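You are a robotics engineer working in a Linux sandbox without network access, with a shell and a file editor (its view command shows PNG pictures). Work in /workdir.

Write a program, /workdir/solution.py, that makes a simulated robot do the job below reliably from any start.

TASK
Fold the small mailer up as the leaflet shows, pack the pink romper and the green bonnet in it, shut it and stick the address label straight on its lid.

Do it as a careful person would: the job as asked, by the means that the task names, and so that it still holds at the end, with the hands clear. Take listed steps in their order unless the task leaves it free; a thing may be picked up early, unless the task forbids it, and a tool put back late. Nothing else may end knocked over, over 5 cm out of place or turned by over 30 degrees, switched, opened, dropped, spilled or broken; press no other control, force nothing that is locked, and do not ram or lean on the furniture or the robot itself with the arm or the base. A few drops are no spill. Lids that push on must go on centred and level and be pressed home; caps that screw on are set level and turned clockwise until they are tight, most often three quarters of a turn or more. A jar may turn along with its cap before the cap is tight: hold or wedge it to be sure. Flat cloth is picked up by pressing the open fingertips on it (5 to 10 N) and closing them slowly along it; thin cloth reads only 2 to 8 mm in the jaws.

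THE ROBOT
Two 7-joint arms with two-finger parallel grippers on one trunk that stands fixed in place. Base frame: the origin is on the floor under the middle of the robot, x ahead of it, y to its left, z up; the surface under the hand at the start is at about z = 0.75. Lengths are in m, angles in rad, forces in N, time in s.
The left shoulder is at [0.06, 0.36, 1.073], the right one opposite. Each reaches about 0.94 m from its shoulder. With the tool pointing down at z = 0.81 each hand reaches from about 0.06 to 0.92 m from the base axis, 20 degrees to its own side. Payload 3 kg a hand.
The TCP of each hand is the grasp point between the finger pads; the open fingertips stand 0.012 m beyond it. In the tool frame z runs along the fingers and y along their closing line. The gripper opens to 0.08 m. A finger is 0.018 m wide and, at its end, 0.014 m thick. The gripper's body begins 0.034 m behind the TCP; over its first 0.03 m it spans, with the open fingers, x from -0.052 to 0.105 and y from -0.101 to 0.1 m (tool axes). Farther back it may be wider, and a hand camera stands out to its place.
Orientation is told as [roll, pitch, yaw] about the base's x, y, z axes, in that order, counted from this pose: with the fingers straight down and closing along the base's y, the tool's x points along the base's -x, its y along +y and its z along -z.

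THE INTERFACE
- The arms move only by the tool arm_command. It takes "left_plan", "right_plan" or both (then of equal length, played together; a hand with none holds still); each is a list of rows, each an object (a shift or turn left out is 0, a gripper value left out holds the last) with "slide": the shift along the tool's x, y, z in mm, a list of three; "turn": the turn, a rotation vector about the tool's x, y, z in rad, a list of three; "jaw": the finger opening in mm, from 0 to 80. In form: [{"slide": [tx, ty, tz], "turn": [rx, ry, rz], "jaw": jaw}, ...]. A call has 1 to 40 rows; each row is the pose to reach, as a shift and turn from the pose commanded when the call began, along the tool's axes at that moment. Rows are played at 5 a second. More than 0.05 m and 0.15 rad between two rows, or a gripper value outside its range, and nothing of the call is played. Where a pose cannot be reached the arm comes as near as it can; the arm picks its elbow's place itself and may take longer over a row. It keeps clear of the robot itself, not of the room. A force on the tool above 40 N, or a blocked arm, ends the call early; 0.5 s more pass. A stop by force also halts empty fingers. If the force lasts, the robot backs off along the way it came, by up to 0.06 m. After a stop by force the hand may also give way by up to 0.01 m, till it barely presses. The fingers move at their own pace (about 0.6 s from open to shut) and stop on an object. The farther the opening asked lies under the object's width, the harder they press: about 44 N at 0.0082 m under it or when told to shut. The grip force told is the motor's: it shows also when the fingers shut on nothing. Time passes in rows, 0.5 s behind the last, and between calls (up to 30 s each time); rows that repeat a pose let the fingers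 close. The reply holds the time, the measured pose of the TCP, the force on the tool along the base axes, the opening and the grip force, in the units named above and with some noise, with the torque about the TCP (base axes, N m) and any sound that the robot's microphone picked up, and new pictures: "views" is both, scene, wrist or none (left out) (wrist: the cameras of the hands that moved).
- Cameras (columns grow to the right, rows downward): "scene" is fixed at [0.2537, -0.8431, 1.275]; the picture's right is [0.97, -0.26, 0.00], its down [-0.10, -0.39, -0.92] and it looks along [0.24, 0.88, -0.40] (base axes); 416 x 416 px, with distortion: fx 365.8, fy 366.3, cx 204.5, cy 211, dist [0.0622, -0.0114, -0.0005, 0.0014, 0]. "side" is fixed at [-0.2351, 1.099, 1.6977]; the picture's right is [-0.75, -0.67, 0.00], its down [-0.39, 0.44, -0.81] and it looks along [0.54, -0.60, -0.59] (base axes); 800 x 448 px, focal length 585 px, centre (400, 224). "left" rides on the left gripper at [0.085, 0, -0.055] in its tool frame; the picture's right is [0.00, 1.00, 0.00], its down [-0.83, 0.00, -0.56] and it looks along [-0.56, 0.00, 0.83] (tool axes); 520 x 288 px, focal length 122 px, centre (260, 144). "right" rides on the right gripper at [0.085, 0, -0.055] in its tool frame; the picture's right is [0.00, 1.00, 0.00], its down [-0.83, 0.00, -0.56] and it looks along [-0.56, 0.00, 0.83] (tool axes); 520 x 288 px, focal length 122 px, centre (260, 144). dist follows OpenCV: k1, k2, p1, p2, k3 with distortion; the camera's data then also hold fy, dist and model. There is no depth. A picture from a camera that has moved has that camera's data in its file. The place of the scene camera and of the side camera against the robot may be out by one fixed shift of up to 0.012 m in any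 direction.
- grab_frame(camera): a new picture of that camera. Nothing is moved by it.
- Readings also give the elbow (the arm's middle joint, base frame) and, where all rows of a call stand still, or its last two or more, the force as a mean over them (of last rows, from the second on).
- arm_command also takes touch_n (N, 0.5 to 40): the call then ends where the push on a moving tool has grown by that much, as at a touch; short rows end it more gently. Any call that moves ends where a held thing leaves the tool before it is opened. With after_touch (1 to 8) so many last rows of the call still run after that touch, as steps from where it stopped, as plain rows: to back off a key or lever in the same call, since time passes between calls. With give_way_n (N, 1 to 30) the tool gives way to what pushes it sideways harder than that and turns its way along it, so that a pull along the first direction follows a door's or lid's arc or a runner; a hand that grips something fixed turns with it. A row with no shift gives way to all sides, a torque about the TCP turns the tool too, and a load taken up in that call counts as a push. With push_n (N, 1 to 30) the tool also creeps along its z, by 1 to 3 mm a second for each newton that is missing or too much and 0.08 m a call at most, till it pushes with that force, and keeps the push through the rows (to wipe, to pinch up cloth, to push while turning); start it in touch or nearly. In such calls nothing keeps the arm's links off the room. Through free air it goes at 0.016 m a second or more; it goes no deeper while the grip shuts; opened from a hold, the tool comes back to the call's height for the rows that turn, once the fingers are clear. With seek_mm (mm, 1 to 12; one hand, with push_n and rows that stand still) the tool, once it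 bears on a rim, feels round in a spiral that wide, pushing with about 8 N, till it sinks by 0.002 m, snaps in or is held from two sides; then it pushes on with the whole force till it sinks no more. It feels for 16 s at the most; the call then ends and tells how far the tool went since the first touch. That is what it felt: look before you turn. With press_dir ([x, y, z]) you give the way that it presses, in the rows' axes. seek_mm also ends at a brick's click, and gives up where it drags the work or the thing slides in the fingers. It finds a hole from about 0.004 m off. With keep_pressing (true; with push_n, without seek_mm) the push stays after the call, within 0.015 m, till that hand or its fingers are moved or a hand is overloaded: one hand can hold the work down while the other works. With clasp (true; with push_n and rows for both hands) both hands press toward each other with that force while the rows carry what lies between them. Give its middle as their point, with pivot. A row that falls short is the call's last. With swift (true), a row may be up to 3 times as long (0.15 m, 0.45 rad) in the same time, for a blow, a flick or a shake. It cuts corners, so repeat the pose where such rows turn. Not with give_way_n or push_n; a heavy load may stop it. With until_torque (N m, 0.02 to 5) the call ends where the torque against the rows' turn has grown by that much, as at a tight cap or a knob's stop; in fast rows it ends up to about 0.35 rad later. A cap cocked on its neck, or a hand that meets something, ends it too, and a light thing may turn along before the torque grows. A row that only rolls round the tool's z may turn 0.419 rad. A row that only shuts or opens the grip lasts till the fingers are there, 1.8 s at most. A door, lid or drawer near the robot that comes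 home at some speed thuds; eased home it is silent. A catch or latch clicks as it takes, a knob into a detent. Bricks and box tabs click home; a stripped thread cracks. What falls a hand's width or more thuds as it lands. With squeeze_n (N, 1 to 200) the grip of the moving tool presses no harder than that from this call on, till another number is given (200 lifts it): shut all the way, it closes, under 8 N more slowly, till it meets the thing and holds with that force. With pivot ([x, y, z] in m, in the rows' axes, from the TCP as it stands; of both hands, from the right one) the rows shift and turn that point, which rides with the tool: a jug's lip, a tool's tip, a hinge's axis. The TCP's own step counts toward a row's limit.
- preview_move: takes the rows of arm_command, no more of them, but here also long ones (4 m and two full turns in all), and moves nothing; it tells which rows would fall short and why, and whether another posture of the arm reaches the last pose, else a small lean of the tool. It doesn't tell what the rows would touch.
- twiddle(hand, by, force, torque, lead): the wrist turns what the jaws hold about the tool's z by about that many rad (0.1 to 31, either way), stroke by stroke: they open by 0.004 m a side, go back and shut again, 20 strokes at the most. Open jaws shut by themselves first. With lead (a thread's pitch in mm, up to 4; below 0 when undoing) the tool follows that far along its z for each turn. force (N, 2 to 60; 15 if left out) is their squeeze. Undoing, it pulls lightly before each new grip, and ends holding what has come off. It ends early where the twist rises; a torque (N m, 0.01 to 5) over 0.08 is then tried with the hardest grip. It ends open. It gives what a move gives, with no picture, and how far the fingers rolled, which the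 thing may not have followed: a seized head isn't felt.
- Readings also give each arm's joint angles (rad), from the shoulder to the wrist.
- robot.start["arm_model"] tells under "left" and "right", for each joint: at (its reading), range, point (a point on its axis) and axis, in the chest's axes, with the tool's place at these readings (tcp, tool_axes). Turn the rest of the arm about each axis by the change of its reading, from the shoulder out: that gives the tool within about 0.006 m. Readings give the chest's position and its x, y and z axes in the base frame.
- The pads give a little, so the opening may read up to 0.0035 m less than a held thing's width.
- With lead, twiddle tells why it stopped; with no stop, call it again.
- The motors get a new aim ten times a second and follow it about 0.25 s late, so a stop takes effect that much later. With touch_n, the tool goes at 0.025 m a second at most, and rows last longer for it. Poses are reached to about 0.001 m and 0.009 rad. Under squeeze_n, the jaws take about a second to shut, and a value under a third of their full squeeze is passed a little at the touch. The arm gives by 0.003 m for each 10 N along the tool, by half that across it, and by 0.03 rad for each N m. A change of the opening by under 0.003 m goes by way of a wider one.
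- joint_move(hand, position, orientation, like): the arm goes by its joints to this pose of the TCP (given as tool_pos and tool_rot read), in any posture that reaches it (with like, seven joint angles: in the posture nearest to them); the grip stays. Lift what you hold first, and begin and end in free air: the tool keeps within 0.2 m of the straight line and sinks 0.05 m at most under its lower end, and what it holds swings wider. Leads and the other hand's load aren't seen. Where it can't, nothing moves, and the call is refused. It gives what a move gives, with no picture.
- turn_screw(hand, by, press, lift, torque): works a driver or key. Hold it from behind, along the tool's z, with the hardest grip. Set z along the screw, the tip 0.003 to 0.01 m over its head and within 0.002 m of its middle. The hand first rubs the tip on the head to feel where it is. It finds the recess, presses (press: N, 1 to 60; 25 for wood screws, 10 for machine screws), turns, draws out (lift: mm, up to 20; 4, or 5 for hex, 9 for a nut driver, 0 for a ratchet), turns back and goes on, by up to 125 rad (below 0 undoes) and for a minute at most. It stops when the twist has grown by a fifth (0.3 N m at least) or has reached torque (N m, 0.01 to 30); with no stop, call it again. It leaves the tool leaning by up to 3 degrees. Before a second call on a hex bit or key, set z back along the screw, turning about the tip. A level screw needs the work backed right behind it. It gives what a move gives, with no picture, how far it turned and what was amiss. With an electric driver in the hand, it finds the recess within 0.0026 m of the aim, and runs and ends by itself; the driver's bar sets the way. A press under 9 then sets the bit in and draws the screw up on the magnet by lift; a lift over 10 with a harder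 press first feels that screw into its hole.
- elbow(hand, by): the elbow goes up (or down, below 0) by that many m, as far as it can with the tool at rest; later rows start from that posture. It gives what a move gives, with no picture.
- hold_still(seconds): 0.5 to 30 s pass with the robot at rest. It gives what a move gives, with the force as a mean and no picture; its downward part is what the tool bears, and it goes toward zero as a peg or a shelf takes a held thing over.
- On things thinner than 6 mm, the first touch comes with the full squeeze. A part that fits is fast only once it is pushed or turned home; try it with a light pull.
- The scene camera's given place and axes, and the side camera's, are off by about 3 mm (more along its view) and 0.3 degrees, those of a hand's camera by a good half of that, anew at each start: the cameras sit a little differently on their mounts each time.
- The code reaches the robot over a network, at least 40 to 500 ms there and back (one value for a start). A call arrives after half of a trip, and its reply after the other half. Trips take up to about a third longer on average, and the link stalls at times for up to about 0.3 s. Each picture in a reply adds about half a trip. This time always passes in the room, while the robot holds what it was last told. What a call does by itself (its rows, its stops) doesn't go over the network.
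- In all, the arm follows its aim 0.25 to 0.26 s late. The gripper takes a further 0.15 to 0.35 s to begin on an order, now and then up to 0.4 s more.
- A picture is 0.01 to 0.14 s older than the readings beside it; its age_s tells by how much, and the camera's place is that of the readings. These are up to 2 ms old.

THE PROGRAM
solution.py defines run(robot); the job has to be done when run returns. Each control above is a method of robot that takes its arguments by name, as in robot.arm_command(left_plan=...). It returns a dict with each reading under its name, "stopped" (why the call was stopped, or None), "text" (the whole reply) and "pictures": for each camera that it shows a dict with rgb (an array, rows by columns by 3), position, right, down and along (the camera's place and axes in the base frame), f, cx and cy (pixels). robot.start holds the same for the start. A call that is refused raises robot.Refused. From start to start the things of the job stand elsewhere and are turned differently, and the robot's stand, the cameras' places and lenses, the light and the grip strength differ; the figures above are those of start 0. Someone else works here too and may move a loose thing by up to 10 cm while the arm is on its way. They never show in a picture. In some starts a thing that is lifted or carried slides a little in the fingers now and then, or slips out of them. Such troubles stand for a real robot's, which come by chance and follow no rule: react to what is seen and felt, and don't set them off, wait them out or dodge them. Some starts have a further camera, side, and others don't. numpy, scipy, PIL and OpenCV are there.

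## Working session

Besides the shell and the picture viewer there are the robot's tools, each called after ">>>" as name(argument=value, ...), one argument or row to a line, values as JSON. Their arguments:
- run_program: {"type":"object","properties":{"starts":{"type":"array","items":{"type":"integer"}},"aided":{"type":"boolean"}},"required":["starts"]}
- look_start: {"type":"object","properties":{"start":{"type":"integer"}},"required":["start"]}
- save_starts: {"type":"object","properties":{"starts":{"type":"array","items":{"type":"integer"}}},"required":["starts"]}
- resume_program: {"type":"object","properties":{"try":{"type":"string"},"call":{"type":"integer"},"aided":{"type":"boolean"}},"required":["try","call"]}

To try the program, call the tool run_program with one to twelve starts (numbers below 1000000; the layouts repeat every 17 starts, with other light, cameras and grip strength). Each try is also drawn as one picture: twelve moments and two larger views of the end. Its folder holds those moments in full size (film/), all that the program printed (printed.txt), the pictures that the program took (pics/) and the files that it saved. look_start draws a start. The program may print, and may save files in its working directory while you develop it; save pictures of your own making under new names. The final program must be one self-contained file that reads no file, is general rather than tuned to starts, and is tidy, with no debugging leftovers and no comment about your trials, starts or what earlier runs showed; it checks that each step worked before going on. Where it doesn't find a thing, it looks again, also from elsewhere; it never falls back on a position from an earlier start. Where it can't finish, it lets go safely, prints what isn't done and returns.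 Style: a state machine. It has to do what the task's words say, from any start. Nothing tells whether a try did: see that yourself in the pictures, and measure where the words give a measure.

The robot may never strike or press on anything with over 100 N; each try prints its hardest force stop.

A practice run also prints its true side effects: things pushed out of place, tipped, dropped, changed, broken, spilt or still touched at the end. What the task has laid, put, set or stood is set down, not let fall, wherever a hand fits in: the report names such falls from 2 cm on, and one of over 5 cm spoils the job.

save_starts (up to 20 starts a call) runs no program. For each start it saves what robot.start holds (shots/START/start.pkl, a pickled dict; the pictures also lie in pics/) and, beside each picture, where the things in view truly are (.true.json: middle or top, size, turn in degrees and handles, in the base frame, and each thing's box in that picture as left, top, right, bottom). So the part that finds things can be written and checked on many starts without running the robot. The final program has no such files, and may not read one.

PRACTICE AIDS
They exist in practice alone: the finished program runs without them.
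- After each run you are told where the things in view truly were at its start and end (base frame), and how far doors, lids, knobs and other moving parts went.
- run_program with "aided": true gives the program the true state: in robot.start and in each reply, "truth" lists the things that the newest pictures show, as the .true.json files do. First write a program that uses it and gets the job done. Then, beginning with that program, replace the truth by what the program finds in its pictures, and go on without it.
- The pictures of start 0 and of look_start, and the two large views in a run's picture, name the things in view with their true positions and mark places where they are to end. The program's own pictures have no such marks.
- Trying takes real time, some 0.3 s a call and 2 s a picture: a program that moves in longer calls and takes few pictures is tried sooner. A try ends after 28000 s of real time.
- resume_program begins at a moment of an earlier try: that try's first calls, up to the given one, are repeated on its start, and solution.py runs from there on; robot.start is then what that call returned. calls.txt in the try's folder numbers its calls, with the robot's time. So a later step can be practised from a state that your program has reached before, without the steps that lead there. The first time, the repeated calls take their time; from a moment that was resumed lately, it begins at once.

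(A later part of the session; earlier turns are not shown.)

View /workdir/v/a.png

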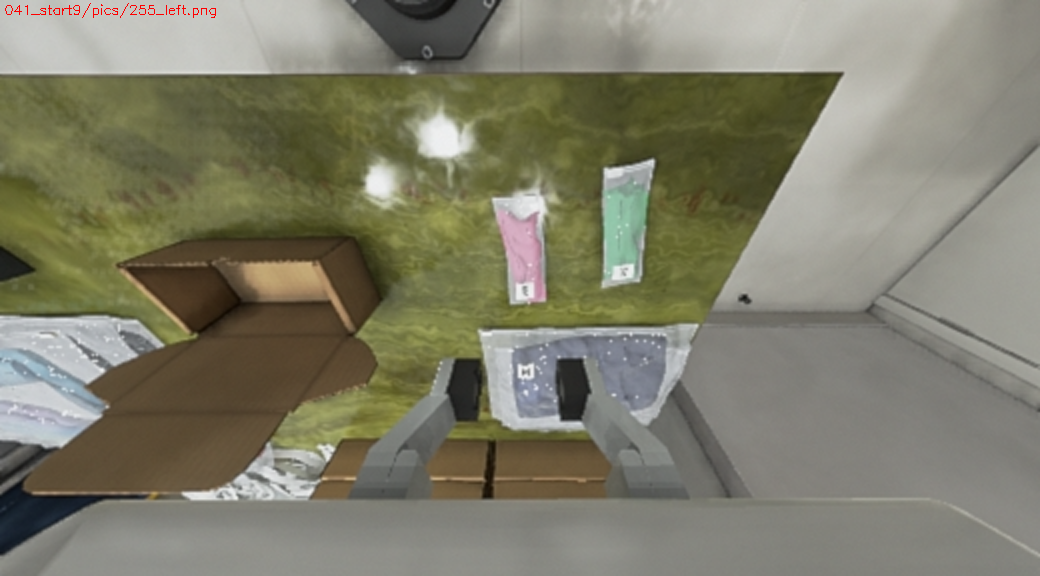

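```bash
cd /workdir && cat dev/base.py && cat dev/steps.py && cat dev/e13.py
```

```text
import math
import numpy as np
import cv2
from scipy.spatial.transform import Rotation as Rot, Slerp

DOWN = np.diag([-1.0, 1.0, -1.0])

def rot(axis, deg):
    a = np.asarray({'x': (1, 0, 0), 'y': (0, 1, 0), 'z': (0, 0, 1)}[axis] if isinstance(axis, str) else axis, float)
    return Rot.from_rotvec(a / np.linalg.norm(a) * math.radians(deg)).as_matrix()

class Rig:
    def __init__(self, robot):
        self.robot = robot
        self.last = robot.start
        self.cmd = {}
        self.jaw = {}
        for h in ('left', 'right'):
            self.sync(h)
            self.jaw[h] = min(80.0, self.last[h + '_width'] * 1000)
    def pose(self, h):
        return np.array(self.last[h + '_tool_pos']), Rot.from_euler('xyz', self.last[h + '_tool_rot']).as_matrix() @ DOWN
    def sync(self, h):
        self.cmd[h] = self.pose(h)
    def path(self, h, pts, step=0.045, turn=0.14):
        """pts: list of (p,R,jaw) -> dense list"""
        p0, R0 = self.cmd[h]; j0 = self.jaw[h]
        out = []
        for w in pts:
            p, R, j = (list(w) + [None, None])[:3]
            p = p0 if p is None else np.asarray(p, float)
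            R = R0 if R is None else R
            j = j0 if j is None else j
            rv = Rot.from_matrix(R0.T @ R).as_rotvec()
            n = max(1, math.ceil(np.linalg.norm(p - p0) / step - 1e-6), math.ceil(np.linalg.norm(rv) / turn - 1e-6))
            for k in range(1, n + 1):
                out.append((p0 + (p - p0) * k / n, R0 @ Rot.from_rotvec(rv * k / n).as_matrix(), j))
            p0, R0, j0 = p, R, j
        return out
    def play(self, paths, views=None, **kw):
        n = max(len(p) for p in paths.values())
        paths = {h: p + [p[-1]] * (n - len(p)) for h, p in paths.items()}
        for a in range(0, n, 40):
            args = dict(kw)
            for h, p in paths.items():
                p0, R0 = self.cmd[h]
                args[h + '_plan'] = [{'slide': (R0.T @ (q - p0) * 1000).round(3).tolist(),
                                      'turn': Rot.from_matrix(R0.T @ R).as_rotvec().round(5).tolist(), 'jaw': float(j)} for q, R, j in p[a:a + 40]]
            if views and a + 40 >= n: args['views'] = views
            self.last = self.robot.arm_command(**args)
            for h, p in paths.items():
                q, R, j = p[a:a + 40][-1]
                self.cmd[h] = (q, R); self.jaw[h] = j
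                short = h + ' hand out of reach' in self.last['text']
                if short: print('SHORT', [l for l in self.last['text'].split('\n') if 'reach' in l])
                if short or 'push_n' in kw or 'give_way_n' in kw: self.sync(h)
            if self.last['stopped']:
                for h in self.cmd: self.sync(h)
            if self.last['stopped'] or 'out of reach' in self.last['text']: break
        return self.last
    def go(self, h, pts, step=0.045, turn=0.14, **kw):
        return self.play({h: self.path(h, pts, step, turn)}, **kw)
    def both(self, lp, rp, step=0.045, turn=0.14, **kw):
        return self.play({'left': self.path('left', lp, step, turn), 'right': self.path('right', rp, step, turn)}, **kw)

def tool(yaw=0.0, pitch=0.0, roll=0.0):
    return rot('z', yaw) @ rot('y', pitch) @ rot('x', roll) @ DOWN

class Dev(Rig):
    """development helpers (aided)"""
    def truth(self):
        return {t['name'].replace('small mailer ', ''): t for t in self.last.get('truth', [])}
    def frame(self, o=None, yaw=None):
        T = self.truth()
        if o is None:
            o = T['small mailer']['centre']; yaw = T['small mailer']['yaw'] + 90
        self.o = np.array([o[0], o[1], 0.75]); self.B = rot('z', yaw)
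    def P(self, x, y, z): return self.o + self.B @ np.array([x, y, z]) / 1000
    def tip(self, xyz, R, jaw=None, off=(0, 0, 12)):
        R = self.B @ R
        return (self.P(*xyz) - R @ np.array(off) / 1000, R, jaw)
    def where(self, h, off=(0, 0, 12)):
        p, R = self.pose(h)
        return self.B.T @ (p + R @ np.array(off) / 1000 - self.o) * 1000
    def say(self, tag, hs='lr'):
        hs = [h for h in ('left', 'right') if h[0] in hs]
        open('log.txt', 'a').write('## %s\n%s\n' % (tag, self.last['text']))
        s = '%s t=%.0f' % (tag, self.last['t'])
        for h in hs:
            s += ' %s(%.1f %.1f %.1f) F(%.1f %.1f %.1f) w%.1f g%.0f' % (h[0], *self.where(h), *(self.B.T @ self.last[h + '_wrist_force']), self.last[h + '_width'] * 1000, self.last[h + '_finger_force'])
        if self.last['stopped']: s += ' STOP ' + str(self.last['stopped'])[11:130]
        for l in self.last['text'].split('\n'):
            if 'sound' in l or 'click' in l or 'heard' in l: s += ' | ' + l
        print(s)
    def look(self, tag='', cams=('side',)):
        T = {}
        keep = self.last
        for c in cams:
            self.last = self.robot.grab_frame(camera=c); T.update(self.truth())
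        self.last = keep
        ab = lambda n: ''.join(w[0] for w in n.split())
        s = ' '.join('%s=%.0f' % (ab(n), t['now']) for n, t in sorted(T.items()) if 'now' in t and n != 'front flap' and abs(t['now']) > 0.6)
        if 'small mailer' in T:
            m = T['small mailer']; s += ' box%s yaw%.0f tilt%d' % (np.round(self.B.T @ (np.array(m['centre']) - self.o) * 1000).tolist(), m['yaw'] + 90, m['tilt'])
        print('  LOOK', tag, s)
        return T

TRUE_NAME = {'small mailer': 'floor', 'front wall': 'front', 'back wall': 'back', 'lid': 'lid', 'tuck flap': 'tuck'}
for _s in ('left', 'right'):
    for _a, _b in (('front ear', 'front ear'), ('back ear', 'back ear'), ('lid wing', 'wing'), ('outer wall', 'outer'), ('wall top', 'top'), ('inner wall', 'inner')):
        TRUE_NAME[_s + ' ' + _a] = _s + ' ' + _b

def refit(g, T):
    """box pose from the true hinge pivots that ride on the floor"""
    ref = {'small mailer': (0, 0), 'front wall': (-48.5, 0), 'back wall': (48.5, 0), 'left outer wall': (0, 103.3), 'right outer wall': (0, -103.3)}
    for s, k in (('left', 1), ('right', -1)):
        if abs(T.get(s + ' outer wall', {'now': 9})['now']) < 3: ref[s + ' wall top'] = (0, 168.3 * k); ref[s + ' inner wall'] = (0, 175.3 * k)
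    A = np.array([ref[n] for n in ref if n in T], float); W = np.array([T[n].get('pivot', T[n]['centre'])[:2] for n in ref if n in T]) * 1000
    if len(A) == 0: print('refit: nothing seen'); return
    a, w = A - A.mean(0), W - W.mean(0)
    yaw = math.degrees(math.atan2((a[:, 0] * w[:, 1] - a[:, 1] * w[:, 0]).sum(), (a * w).sum())) if len(A) > 2 else T['small mailer']['yaw'] + 90
    g.frame((W.mean(0) - rot('z', yaw)[:2, :2] @ A.mean(0)) / 1000, yaw)
    print('  frame %.4f %.4f %.1f n=%d' % (g.o[0], g.o[1], yaw, len(A)))
STILL = [(None,)]

def moment(g, h, point, axis):
    """torque on the tool about a line of the box frame"""
    p, _ = g.pose(h)
    return float((np.array(g.last[h + '_wrist_torque']) + np.cross(p - g.P(*point), g.last[h + '_wrist_force'])) @ (g.B @ np.array(axis, float)))

sd = lambda a: math.sin(math.radians(a))
cd = lambda a: math.cos(math.radians(a))
HAND = {1: 'left', -1: 'right'}
class Halt(Exception): pass
def aim(s, yaw=0, lean=0, tilt=0):
    """lean: hand's top toward the robot; tilt: hand's top toward its own side"""
    return rot('x', -s * tilt) @ rot('y', -lean) @ rot('z', s * yaw) @ DOWN
def at(g, s, xyz, R, jaw=None, off=(0, 0, 12)):
    return g.tip((xyz[0], s * xyz[1], xyz[2]), R, jaw, (off[0], s * off[1], off[2]))
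def mv(g, s, pts, tag=None, must=True, **kw):
    g.go(HAND[s], pts, **kw)
    bad = must and (g.last['stopped'] or 'out of reach' in g.last['text'])
    if tag or bad: g.say(tag or 'BAD', HAND[s][0])
    if bad: raise Halt
def mv2(g, pts, tag=None, must=True, **kw):
    g.both(pts[1], pts[-1], **kw)
    bad = must and (g.last['stopped'] or 'out of reach' in g.last['text'])
    if tag or bad: g.say(tag or 'BAD')
    if bad: raise Halt
def press(g, s, n=20):
    R = g.cmd[HAND[s]][1]
    mv(g, s, STILL * 5, 'pin', push_n=n, keep_pressing=True, press_dir=(R.T @ [0, 0, -1]).round(4).tolist())
def unpin(g, s):
    mv(g, s, [rel(g, s, (0, 0, 16))] + STILL * 2); p = g.cmd[HAND[s]][0]; g.sync(HAND[s]); print('unpin off', np.round((g.cmd[HAND[s]][0] - p) * 1000, 1))
def rel(g, s, d, jaw=None):
    p, R = g.cmd[HAND[s]]
    return (p + g.B @ np.array([d[0], s * d[1], d[2]]) / 1000, R, jaw)
def script(robot, o, yaw, *steps):
    g = Dev(robot); g.frame(o, yaw)
    try:
        for f in steps: f(g)
    except Halt: print('halted'); g.look('', ('side', 'left', 'right'))
    print('FRAME', g.o[:2].round(4), round(math.degrees(math.atan2(g.B[1, 0], g.B[0, 0])), 2))
def pull(g, d=55):
    two=lambda x,z: {s:[at(g,s,(x,205,z),aim(s),0)] for s in (1,-1)}
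    mv2(g,two(62,120)); mv2(g,two(62,6),'low'); mv2(g,two(62,0),step=0.002)
    mv2(g,two(53-d,0),'pulled',step=0.004)
    mv2(g,{s:[rel(g,s,(4,0,2)),rel(g,s,(4,0,110),80)] for s in (1,-1)})
    refit(g,g.look('',('left','right')))

def front(g, s=1):
    refit(g,g.look('',('left','right')))
    Rq=aim(s,lean=22)
    pin=lambda x,z,l: at(g,-s,(x,45,z),aim(-s,lean=l),80,(-9,0,12))
    def push(x0,a,d,dx=0,dz=0,r=None):
        r=r or x0+113.5
        return at(g,s,(x0-r*cd(a)-1.25*sd(a)+dx,105,1.25+r*sd(a)-1.25*cd(a)+dz),Rq,80,(-9,0,12-d))
    def touch():
        mv(g,s,[push(-48.5,0,14,6)],must=False,step=0.001,touch_n=2); g.say('touch')
        return g.where(HAND[s],(-9,0,-2))[0]+113.5
    mv2(g,{s:[push(48.5,0,14,-30,80),push(48.5,0,14,-10,20),push(48.5,0,14,-6)],-s:[pin(100,60,-25),pin(100,6,-25)]})
    mv(g,-s,[pin(100,0,-25),pin(100,-2,-25)],step=0.002); mv(g,-s,[rel(g,-s,(-3,0,0))]); press(g,-s,24)
    dx=touch(); print('dx',dx)
    mv(g,s,[push(48.5,a,d,dx+1.5) for a,d in ((2,12),(5,11),(10,10),(15,10),(20,10),(25,10))]+STILL*2,'b25',step=0.008); g.look('',(HAND[s],))
    mv(g,s,[push(48.5,a,10,dx+1) for a in (32,40,48,56,64,72)]+STILL*2,'b72',step=0.015); g.look('',(HAND[s],))
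    mv(g,s,[push(48.5,a,10,dx) for a in (60,48,36)]+[push(48.5,28,10,dx-20)],step=0.025)
    unpin(g,-s); g.look('rest',(HAND[s],'side'))
    arc=lambda a: pin(48.5-34.5*cd(a)+2.5*sd(a),1.25+34.5*sd(a)+1.25*cd(a),-30)
    mv2(g,{-s:[pin(80,70,-30),pin(35,60,-30),arc(50)],s:[push(48.5,0,14,-25,50),push(48.5,0,14,-12,10)]})
    mv(g,-s,[arc(30),arc(15),arc(5)],step=0.006)
    mv(g,-s,[pin(14,0,-30),pin(14,-2,-30)],step=0.002); mv(g,-s,[rel(g,-s,(-3,0,0))]); press(g,-s,24)
    refit(g,g.look('flat',(HAND[s],'side')))
    mv(g,s,[push(-48.5,0,14,-6)]); dx=touch(); print('dx',dx)
    mv(g,s,[push(-48.5,a,d,dx+e) for a,d,e in ((5,13,1.5),(12,11,1.5),(25,9,1.5),(45,8,0.5),(60,8,0))],step=0.004)
    face=lambda a,r=56: push(-48.5,a,0,dx,0,r)
    mv(g,s,[face(a) for a in (75,90,103,115,128,140)]+STILL*2,'a140',step=0.008); g.look('',(HAND[s],)); front2(g,s,dx)
def front2(g, s=1, dx=0):
    Rq=aim(s,lean=22)
    face=lambda a,d=0,r=56: at(g,s,(-48.5-r*cd(a)-1.25*sd(a)+dx,105,1.25+r*sd(a)-1.25*cd(a)),Rq,80,(-9,0,12))
    hold(g,22)
    mv(g,s,[face(115),face(95),face(70),face(70,r=110)],step=0.02)
    flap=lambda z: at(g,s,(0,200,z),aim(s,-90,0,15),66,(9,0,12))
    mv(g,s,[rel(g,s,(10,40,40)),at(g,s,(-10,200,130),aim(s,-45,0,15),66),flap(60),flap(8)]); mv(g,s,[flap(-1)],step=0.002); press(g,s)
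    unpin(g,-s); mv(g,-s,[rel(g,-s,(-10,0,50)),rel(g,-s,(-10,0,150))]); refit(g,g.look('free',(HAND[-s],'side')))

def flap_pin(g, s):
    flap=lambda z: at(g,s,(-10,175,z),aim(s,0,0,0),60)
    mv(g,s,[flap(130),flap(8)]); mv(g,s,[flap(-1)],step=0.002); press(g,s)

def back(g, s=-1):
    def push(a,d,r=217.5):
        return at(g,s,(48.5+r*cd(a)+1.25*sd(a),50,1.25+r*sd(a)-1.25*cd(a)),aim(s),0,(9,0,12-d))
    mv(g,s,[at(g,s,(150,50,230),aim(s),0),at(g,s,(265,50,180),aim(s),0),push(24,20,232)])
    mv(g,s,[push(a,20) for a in (28,36,44,52,60,68,76,84)]+[push(a,0,196) for a in (92,100,108,116,124,132,138)],step=0.025)
    mv(g,s,[push(144,0,196)]+STILL*2,'d144',step=0.008); g.look('',(HAND[s],'side')); hold(g,25)
    mv(g,s,[push(a,0,196) for a in (130,115,100,85,70,62)]+[push(62,0,270)],step=0.04); refit(g,g.look('rest',(HAND[s],'side')))

def ear_point(w, th, r, e, s, gap=0):
    """outer face of an ear; w=+1 back wall, -1 front wall"""
    n=s*sd(e)-(1.25+gap)*cd(e); y=100+s*cd(e)+(1.25+gap)*sd(e)
    return (w*(48.5+r*cd(th)-n*sd(th)), y, 1.25+r*sd(th)+n*cd(th))
def front_ear_path(s, th=72):
    R=aim(s,0,8)
    far=lambda e,d,q=35,gap=0: (ear_point(-1,th+d,29,e,q,gap),R,0,(-9,-15,12))
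    near=lambda e,d,q=30: (ear_point(-1,th+d,29,e,q),R,0,(9,-15,12))
    return [far(0,0,35,14),far(0,0,35,3),far(5,0),far(15,0),far(35,0),far(55,0),far(75,0,36),far(90,0,42),near(105,0,26),near(120,0,26),near(130,0,26)]
def shift(p,d): return ((p[0][0]+d[0],p[0][1]+d[1],p[0][2]+d[2]),)+p[1:]
def hold(g,t): g.last=g.robot.hold_still(seconds=t)
def touching(s, point, normal, R, jaw=0, finger=0):
    """fingertip corner that leads against a face (mirrored frame)"""
    ys=(-15,15) if finger==0 else (finger*(jaw/2+1.3),finger*(jaw/2+15))
    C=np.array([(x,y,12.) for x in (-9,9) for y in ys]); M=np.array([1,s,1.]); n=np.array(normal,float)
    d=((C*M)@R.T*M)@n; w=np.exp(-(d-d.min())/2.5); w/=w.sum()
    return (np.array(point)+n*(w@d-d.min()),R,jaw,tuple(w@C))
def ear_touch(s,w,th,r,e,q,R,jaw=0,finger=0,gap=0):
    p=np.array(ear_point(w,th,r,e,q,gap)); n=np.array(ear_point(w,th,r,e,q,gap+1))-p
    return touching(s,p,n,R,jaw,finger)
def ears(g, s=-1, thb=80, thf=78, give=1.0, t=18):
    A=lambda P: [at(g,s,*p) for p in P]; cams=(HAND[s],'scene')
    P=front_ear_path(s,thf)
    mv(g,s,A([shift(P[0],(-10,60,200)),shift(P[0],(-10,0,70)),P[0]]))
    mv(g,s,A(P[1:])+STILL*2,'f135',step=0.008); g.look('',cams[:1]); hold(g,t)
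    mv(g,s,A([shift(P[-1],(10,25,0)),shift(P[-1],(10,50,20)),shift(P[-1],(10,70,100))]),step=0.025)
    R=aim(s,83,21,55); p=lambda e,d,q=36,gap=0: ear_touch(s,1,thb+d*give,36,e,q,R,gap=gap)
    P=[p(0,0,58,14),p(0,0,36,14),p(0,0,36,4),p(4,10),p(12,17),p(30,15),p(50,12),p(70,6),p(88,0)]
    mv(g,s,A([shift(P[0],(-30,20,110)),shift(P[0],(0,10,30)),P[0],P[1]]),'b0'); joints(g); g.look('',cams[:1])
    mv(g,s,A(P[2:5])+STILL*2,'b12',step=0.008); g.look('',cams)
    mv(g,s,A(P[5:])+STILL*2,'b88',step=0.008); g.look('',cams); hold(g,6)
    mv(g,s,A([shift(P[-1],(5,25,8)),shift(P[-1],(5,55,30)),shift(P[-1],(-20,80,100))]),step=0.025); g.look('rest',cams[:1])
    R=aim(s,10,22,0); p=lambda e,d,q=36,gap=0: ear_touch(s,1,thb+d*give,33,e,q,R,80,-1,gap)
    P=[p(45,0,56,10),p(45,0,38,8),p(55,2),p(70,4),p(90,0),p(105,-3),p(120,-5,34),p(130,-7,32),p(138,-8,32)]
    mv(g,s,A([shift(P[0],(-30,15,90)),shift(P[0],(-8,8,25)),P[0],P[1]]),'c0'); joints(g); g.look('',cams[:1])
    mv(g,s,A(P[2:])+STILL*2,'c135',step=0.008); g.look('',cams); hold(g,t)
    mv(g,s,A([shift(P[-1],(-3,22,0)),shift(P[-1],(-8,45,12)),shift(P[-1],(-35,70,100))]),step=0.025); g.look('rest',cams)

def home(g, s, p=None, R=None):
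    h=HAND[s]; R=aim(s) if R is None else R; p=np.array(p or (0.52,0.22*s,1.02))
    g.last=g.robot.joint_move(hand=h,position=p.round(4).tolist(),orientation=Rot.from_matrix(R@DOWN).as_euler('xyz').round(4).tolist(),like=[0.15,0.05,0.15,2.25,0,0.85,0.3])
    g.sync(h); print('home',h,g.last['t'],g.last[h+'_joint angles'])
def joints(g): print('   ',g.last['left_joint angles'],g.last['right_joint angles'])
def wall_grip(g, s, th, r=38, y=70, tilt=10, jaw=None, d=(0,0,0)):
    R=rot('y',th-90)@aim(s,-90,0,tilt)
    return at(g,s,(-48.5-r*cd(th)+d[0],y+(r-38)*math.tan(math.radians(tilt))+d[1],1.25+r*sd(th)+d[2]),R,jaw)
def grip(g, s, th=78, y=70):
    mv(g,s,[at(g,s,(-80,y+20,170),aim(s,-90),36),wall_grip(g,s,th,75,y,d=(-5,0,0))]); mv(g,s,[wall_grip(g,s,th,38,y,d=(-4,0,0))]+STILL,step=0.015)
    mv(g,s,[(None,None,0)]); mv(g,s,[wall_grip(g,s,th,38,y)]+STILL,'gripped')
def seat(g, s, th=78, y=70):
    mv(g,s,[wall_grip(g,s,th,38,y,d=(0,0,-4))]+STILL*2,'pressed',step=0.002)
def release(g, s, th=78, y=70):
    mv(g,s,[wall_grip(g,s,th,38,y),(None,None,30)]); mv(g,s,[wall_grip(g,s,th,80,y),wall_grip(g,s,th,150,y)],step=0.03)
def g1(g):
    unpin(g,1); mv(g,1,[rel(g,1,(0,20,150))]); home(g,1); home(g,-1); refit(g,g.look('',('left','scene')))
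    grip(g,1); g.frame((0.555,-0.04),0); mv(g,1,[rel(g,1,(0,0,2)),wall_grip(g,1,78,d=(0,0,2))],step=0.02); seat(g,1); joints(g)
    refit(g,g.look('',('left','scene')))
    ears(g,-1,80,78); g.say('end'); joints(g)

def rolled(g, a, pose, deg, y):
    """pose turned about the line Y=y on the table, so that the side away from hand a rises"""
    Q=g.B@rot('x',-a*deg)@g.B.T; c=g.P(0,a*y,0)
    return (c+Q@(pose[0]-c),Q@pose[1],pose[2])
def flap(g, s=-1, th=78, pivot=238, roll=13.5):
    y0=(pivot+241)*cd(roll)-pivot-20
    a=-s; cams=(HAND[s],'scene')
    def under(al,yaw,tilt,r=112,X=0):
        gap=1.25+9*abs(sd(yaw))*sd(min(90,al+tilt))+15*abs(cd(yaw))*sd(min(90,al+tilt))
        return at(g,s,(X,103.3+r*cd(al)+gap*sd(al),1.25+r*sd(al)-gap*cd(al)),aim(s,yaw,0,tilt),0)
    tip=lambda y,z: at(g,s,(0,y,z),aim(s,90,0,38),0,(9,0,12))
    held=wall_grip(g,a,th)
    mv2(g,{a:[held]+[rolled(g,a,held,roll*k/4,pivot) for k in (1,2,3,4)],s:[tip(245,170)]},step=0.02)
    mv(g,s,[tip(245,80)]); mv(g,s,[tip(y0,80)]+STILL,'in',step=0.012); g.look('',cams)
    mv2(g,{a:[rolled(g,a,held,roll*k/6,pivot) for k in (5,4,3,2,1,0)]+[wall_grip(g,a,th,d=(0,0,-4))]+STILL*2,
           s:[tip(min(y,y0),80) for y in (207,205,202,197,191,184,182)]},'down',step=0.012); g.look('',cams)
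    flap2(g,s)
def flap2(g,s):
    cams=(HAND[s],'scene')
    def under(al,yaw,tilt,r=112,X=0):
        gap=1.25+9*abs(sd(yaw))*sd(min(90,al+tilt))+15*abs(cd(yaw))*sd(min(90,al+tilt))
        return at(g,s,(X,103.3+r*cd(al)+gap*sd(al),1.25+r*sd(al)-gap*cd(al)),aim(s,yaw,0,tilt),0)
    mv(g,s,[under(*v) for v in ((56,90,30,112,-20),(58,60,24,114,-24),(60,30,16,116,-24),(62,0,10,118,-20),(72,0,0,118,-14),(80,0,0,120,-14),(90,0,0,120,-14))]+STILL*2,'f90',step=0.012); g.look('',cams)
def square(g, a):
    mv(g,a,[wall_grip(g,a,t,d=(0,0,-4)) for t in (84,87,90)]+STILL*2,'sq',step=0.004)
def tuck_grip(g, a, th, r=197, y=60, jaw=None, dz=0):
    R=rot('y',90-th)@aim(a,-90,0,10)
    return at(g,a,(48.5+r*cd(th),y,1.25+r*sd(th)+dz),R,jaw)
def roller(g,s): return lambda yi,z,jaw: at(g,s,(-12,yi+jaw/2,z),aim(s),jaw)
def roll1(g, s=-1):
    P=roller(g,s)
    mv(g,s,[P(135,121,20),P(135,121,44),P(135,121,70)]+STILL*2+[P(121,120,70)],step=0.008)
    mv(g,s,[P(100,118,70),P(77,107,70)]+STILL*2,'i45',step=0.01); g.look('',(HAND[s],'scene'))
def detour(g, a=1):
    cams=(HAND[a],HAND[-a],'scene')
    release(g,a,90); g.look('released',cams)
    mv(g,a,[at(g,a,(-30,90,250),aim(a,-90,0,10),80),tuck_grip(g,a,76,250),tuck_grip(g,a,76)]+STILL)
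    mv(g,a,[(None,None,0)],'tuck'); g.look('',cams)
    mv(g,a,[tuck_grip(g,a,t,dz=-1) for t in (80,84,88,92)]+STILL*2,'t92',step=0.01); g.look('',cams)
def roll2(g, s=-1):
    cams=(HAND[s],); P=roller(g,s)
    mv(g,s,[P(60,92,70),P(52,70,70)]+STILL*2,'i90',step=0.01); g.look('',cams)
    mv(g,s,[P(52,55,70),P(52,55,60)]+STILL*2+[P(54,40,60),P(54,40,54)]+STILL*2+[P(60,27,47)]+STILL*2,'i135',step=0.008); g.look('',cams)
    mv(g,s,[P(78,27,28)]+STILL*2,'j28',step=0.004)
    mv(g,s,[P(100,27,0)]+STILL*5,'shut',step=0.004); g.look('',cams)
    mv(g,s,STILL*3,squeeze_n=8)
    mv(g,s,[P(100,15,0)]+STILL*3,'z15',step=0.002); g.look('',cams)
    mv(g,s,[P(100,19,0),P(85,19,30)]+STILL*2,'open',must=False); g.look('',cams)
    mv(g,s,[rel(g,s,(0,0,60)),rel(g,s,(-20,60,130))],step=0.02,squeeze_n=200); g.look('rest',cams+('scene',))
def untuck(g,a):
    mv(g,a,[(None,None,60)]); mv(g,a,[rel(g,a,(0,0,45)),rel(g,a,(-60,80,45))]); home(g,a); home(g,-a); refit(g,g.look('free',('left','right','scene')))
def side2(g,s=1):
    a=-s; grip(g,a,83); mv(g,a,[wall_grip(g,a,83)]); seat(g,a,83); refit(g,g.look('',(HAND[a],'scene')))
    ears(g,s,84,83,give=0.4); flap(g,s,83,104,20.5); square(g,a); roll1(g,s); roll2(g,s); release(g,a,90)
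def run(robot):
    script(robot,(0.555,-0.0354),0.7,t)
def t(g):
    g.jaw['left']=70; g.jaw['right']=0; g.cmd['right']=(g.cmd['right'][0]+[0,0,-0.003],g.cmd['right'][1]); s=1; a=-1
    roll2(g,s); release(g,a,90); home(g,a); home(g,s,(0.47,0.27,0.98)); refit(g,g.look('free',('left','right','scene')))
    T=g.look('',('left',)); print(T['pink romper']); print(T['green bonnet'])
```

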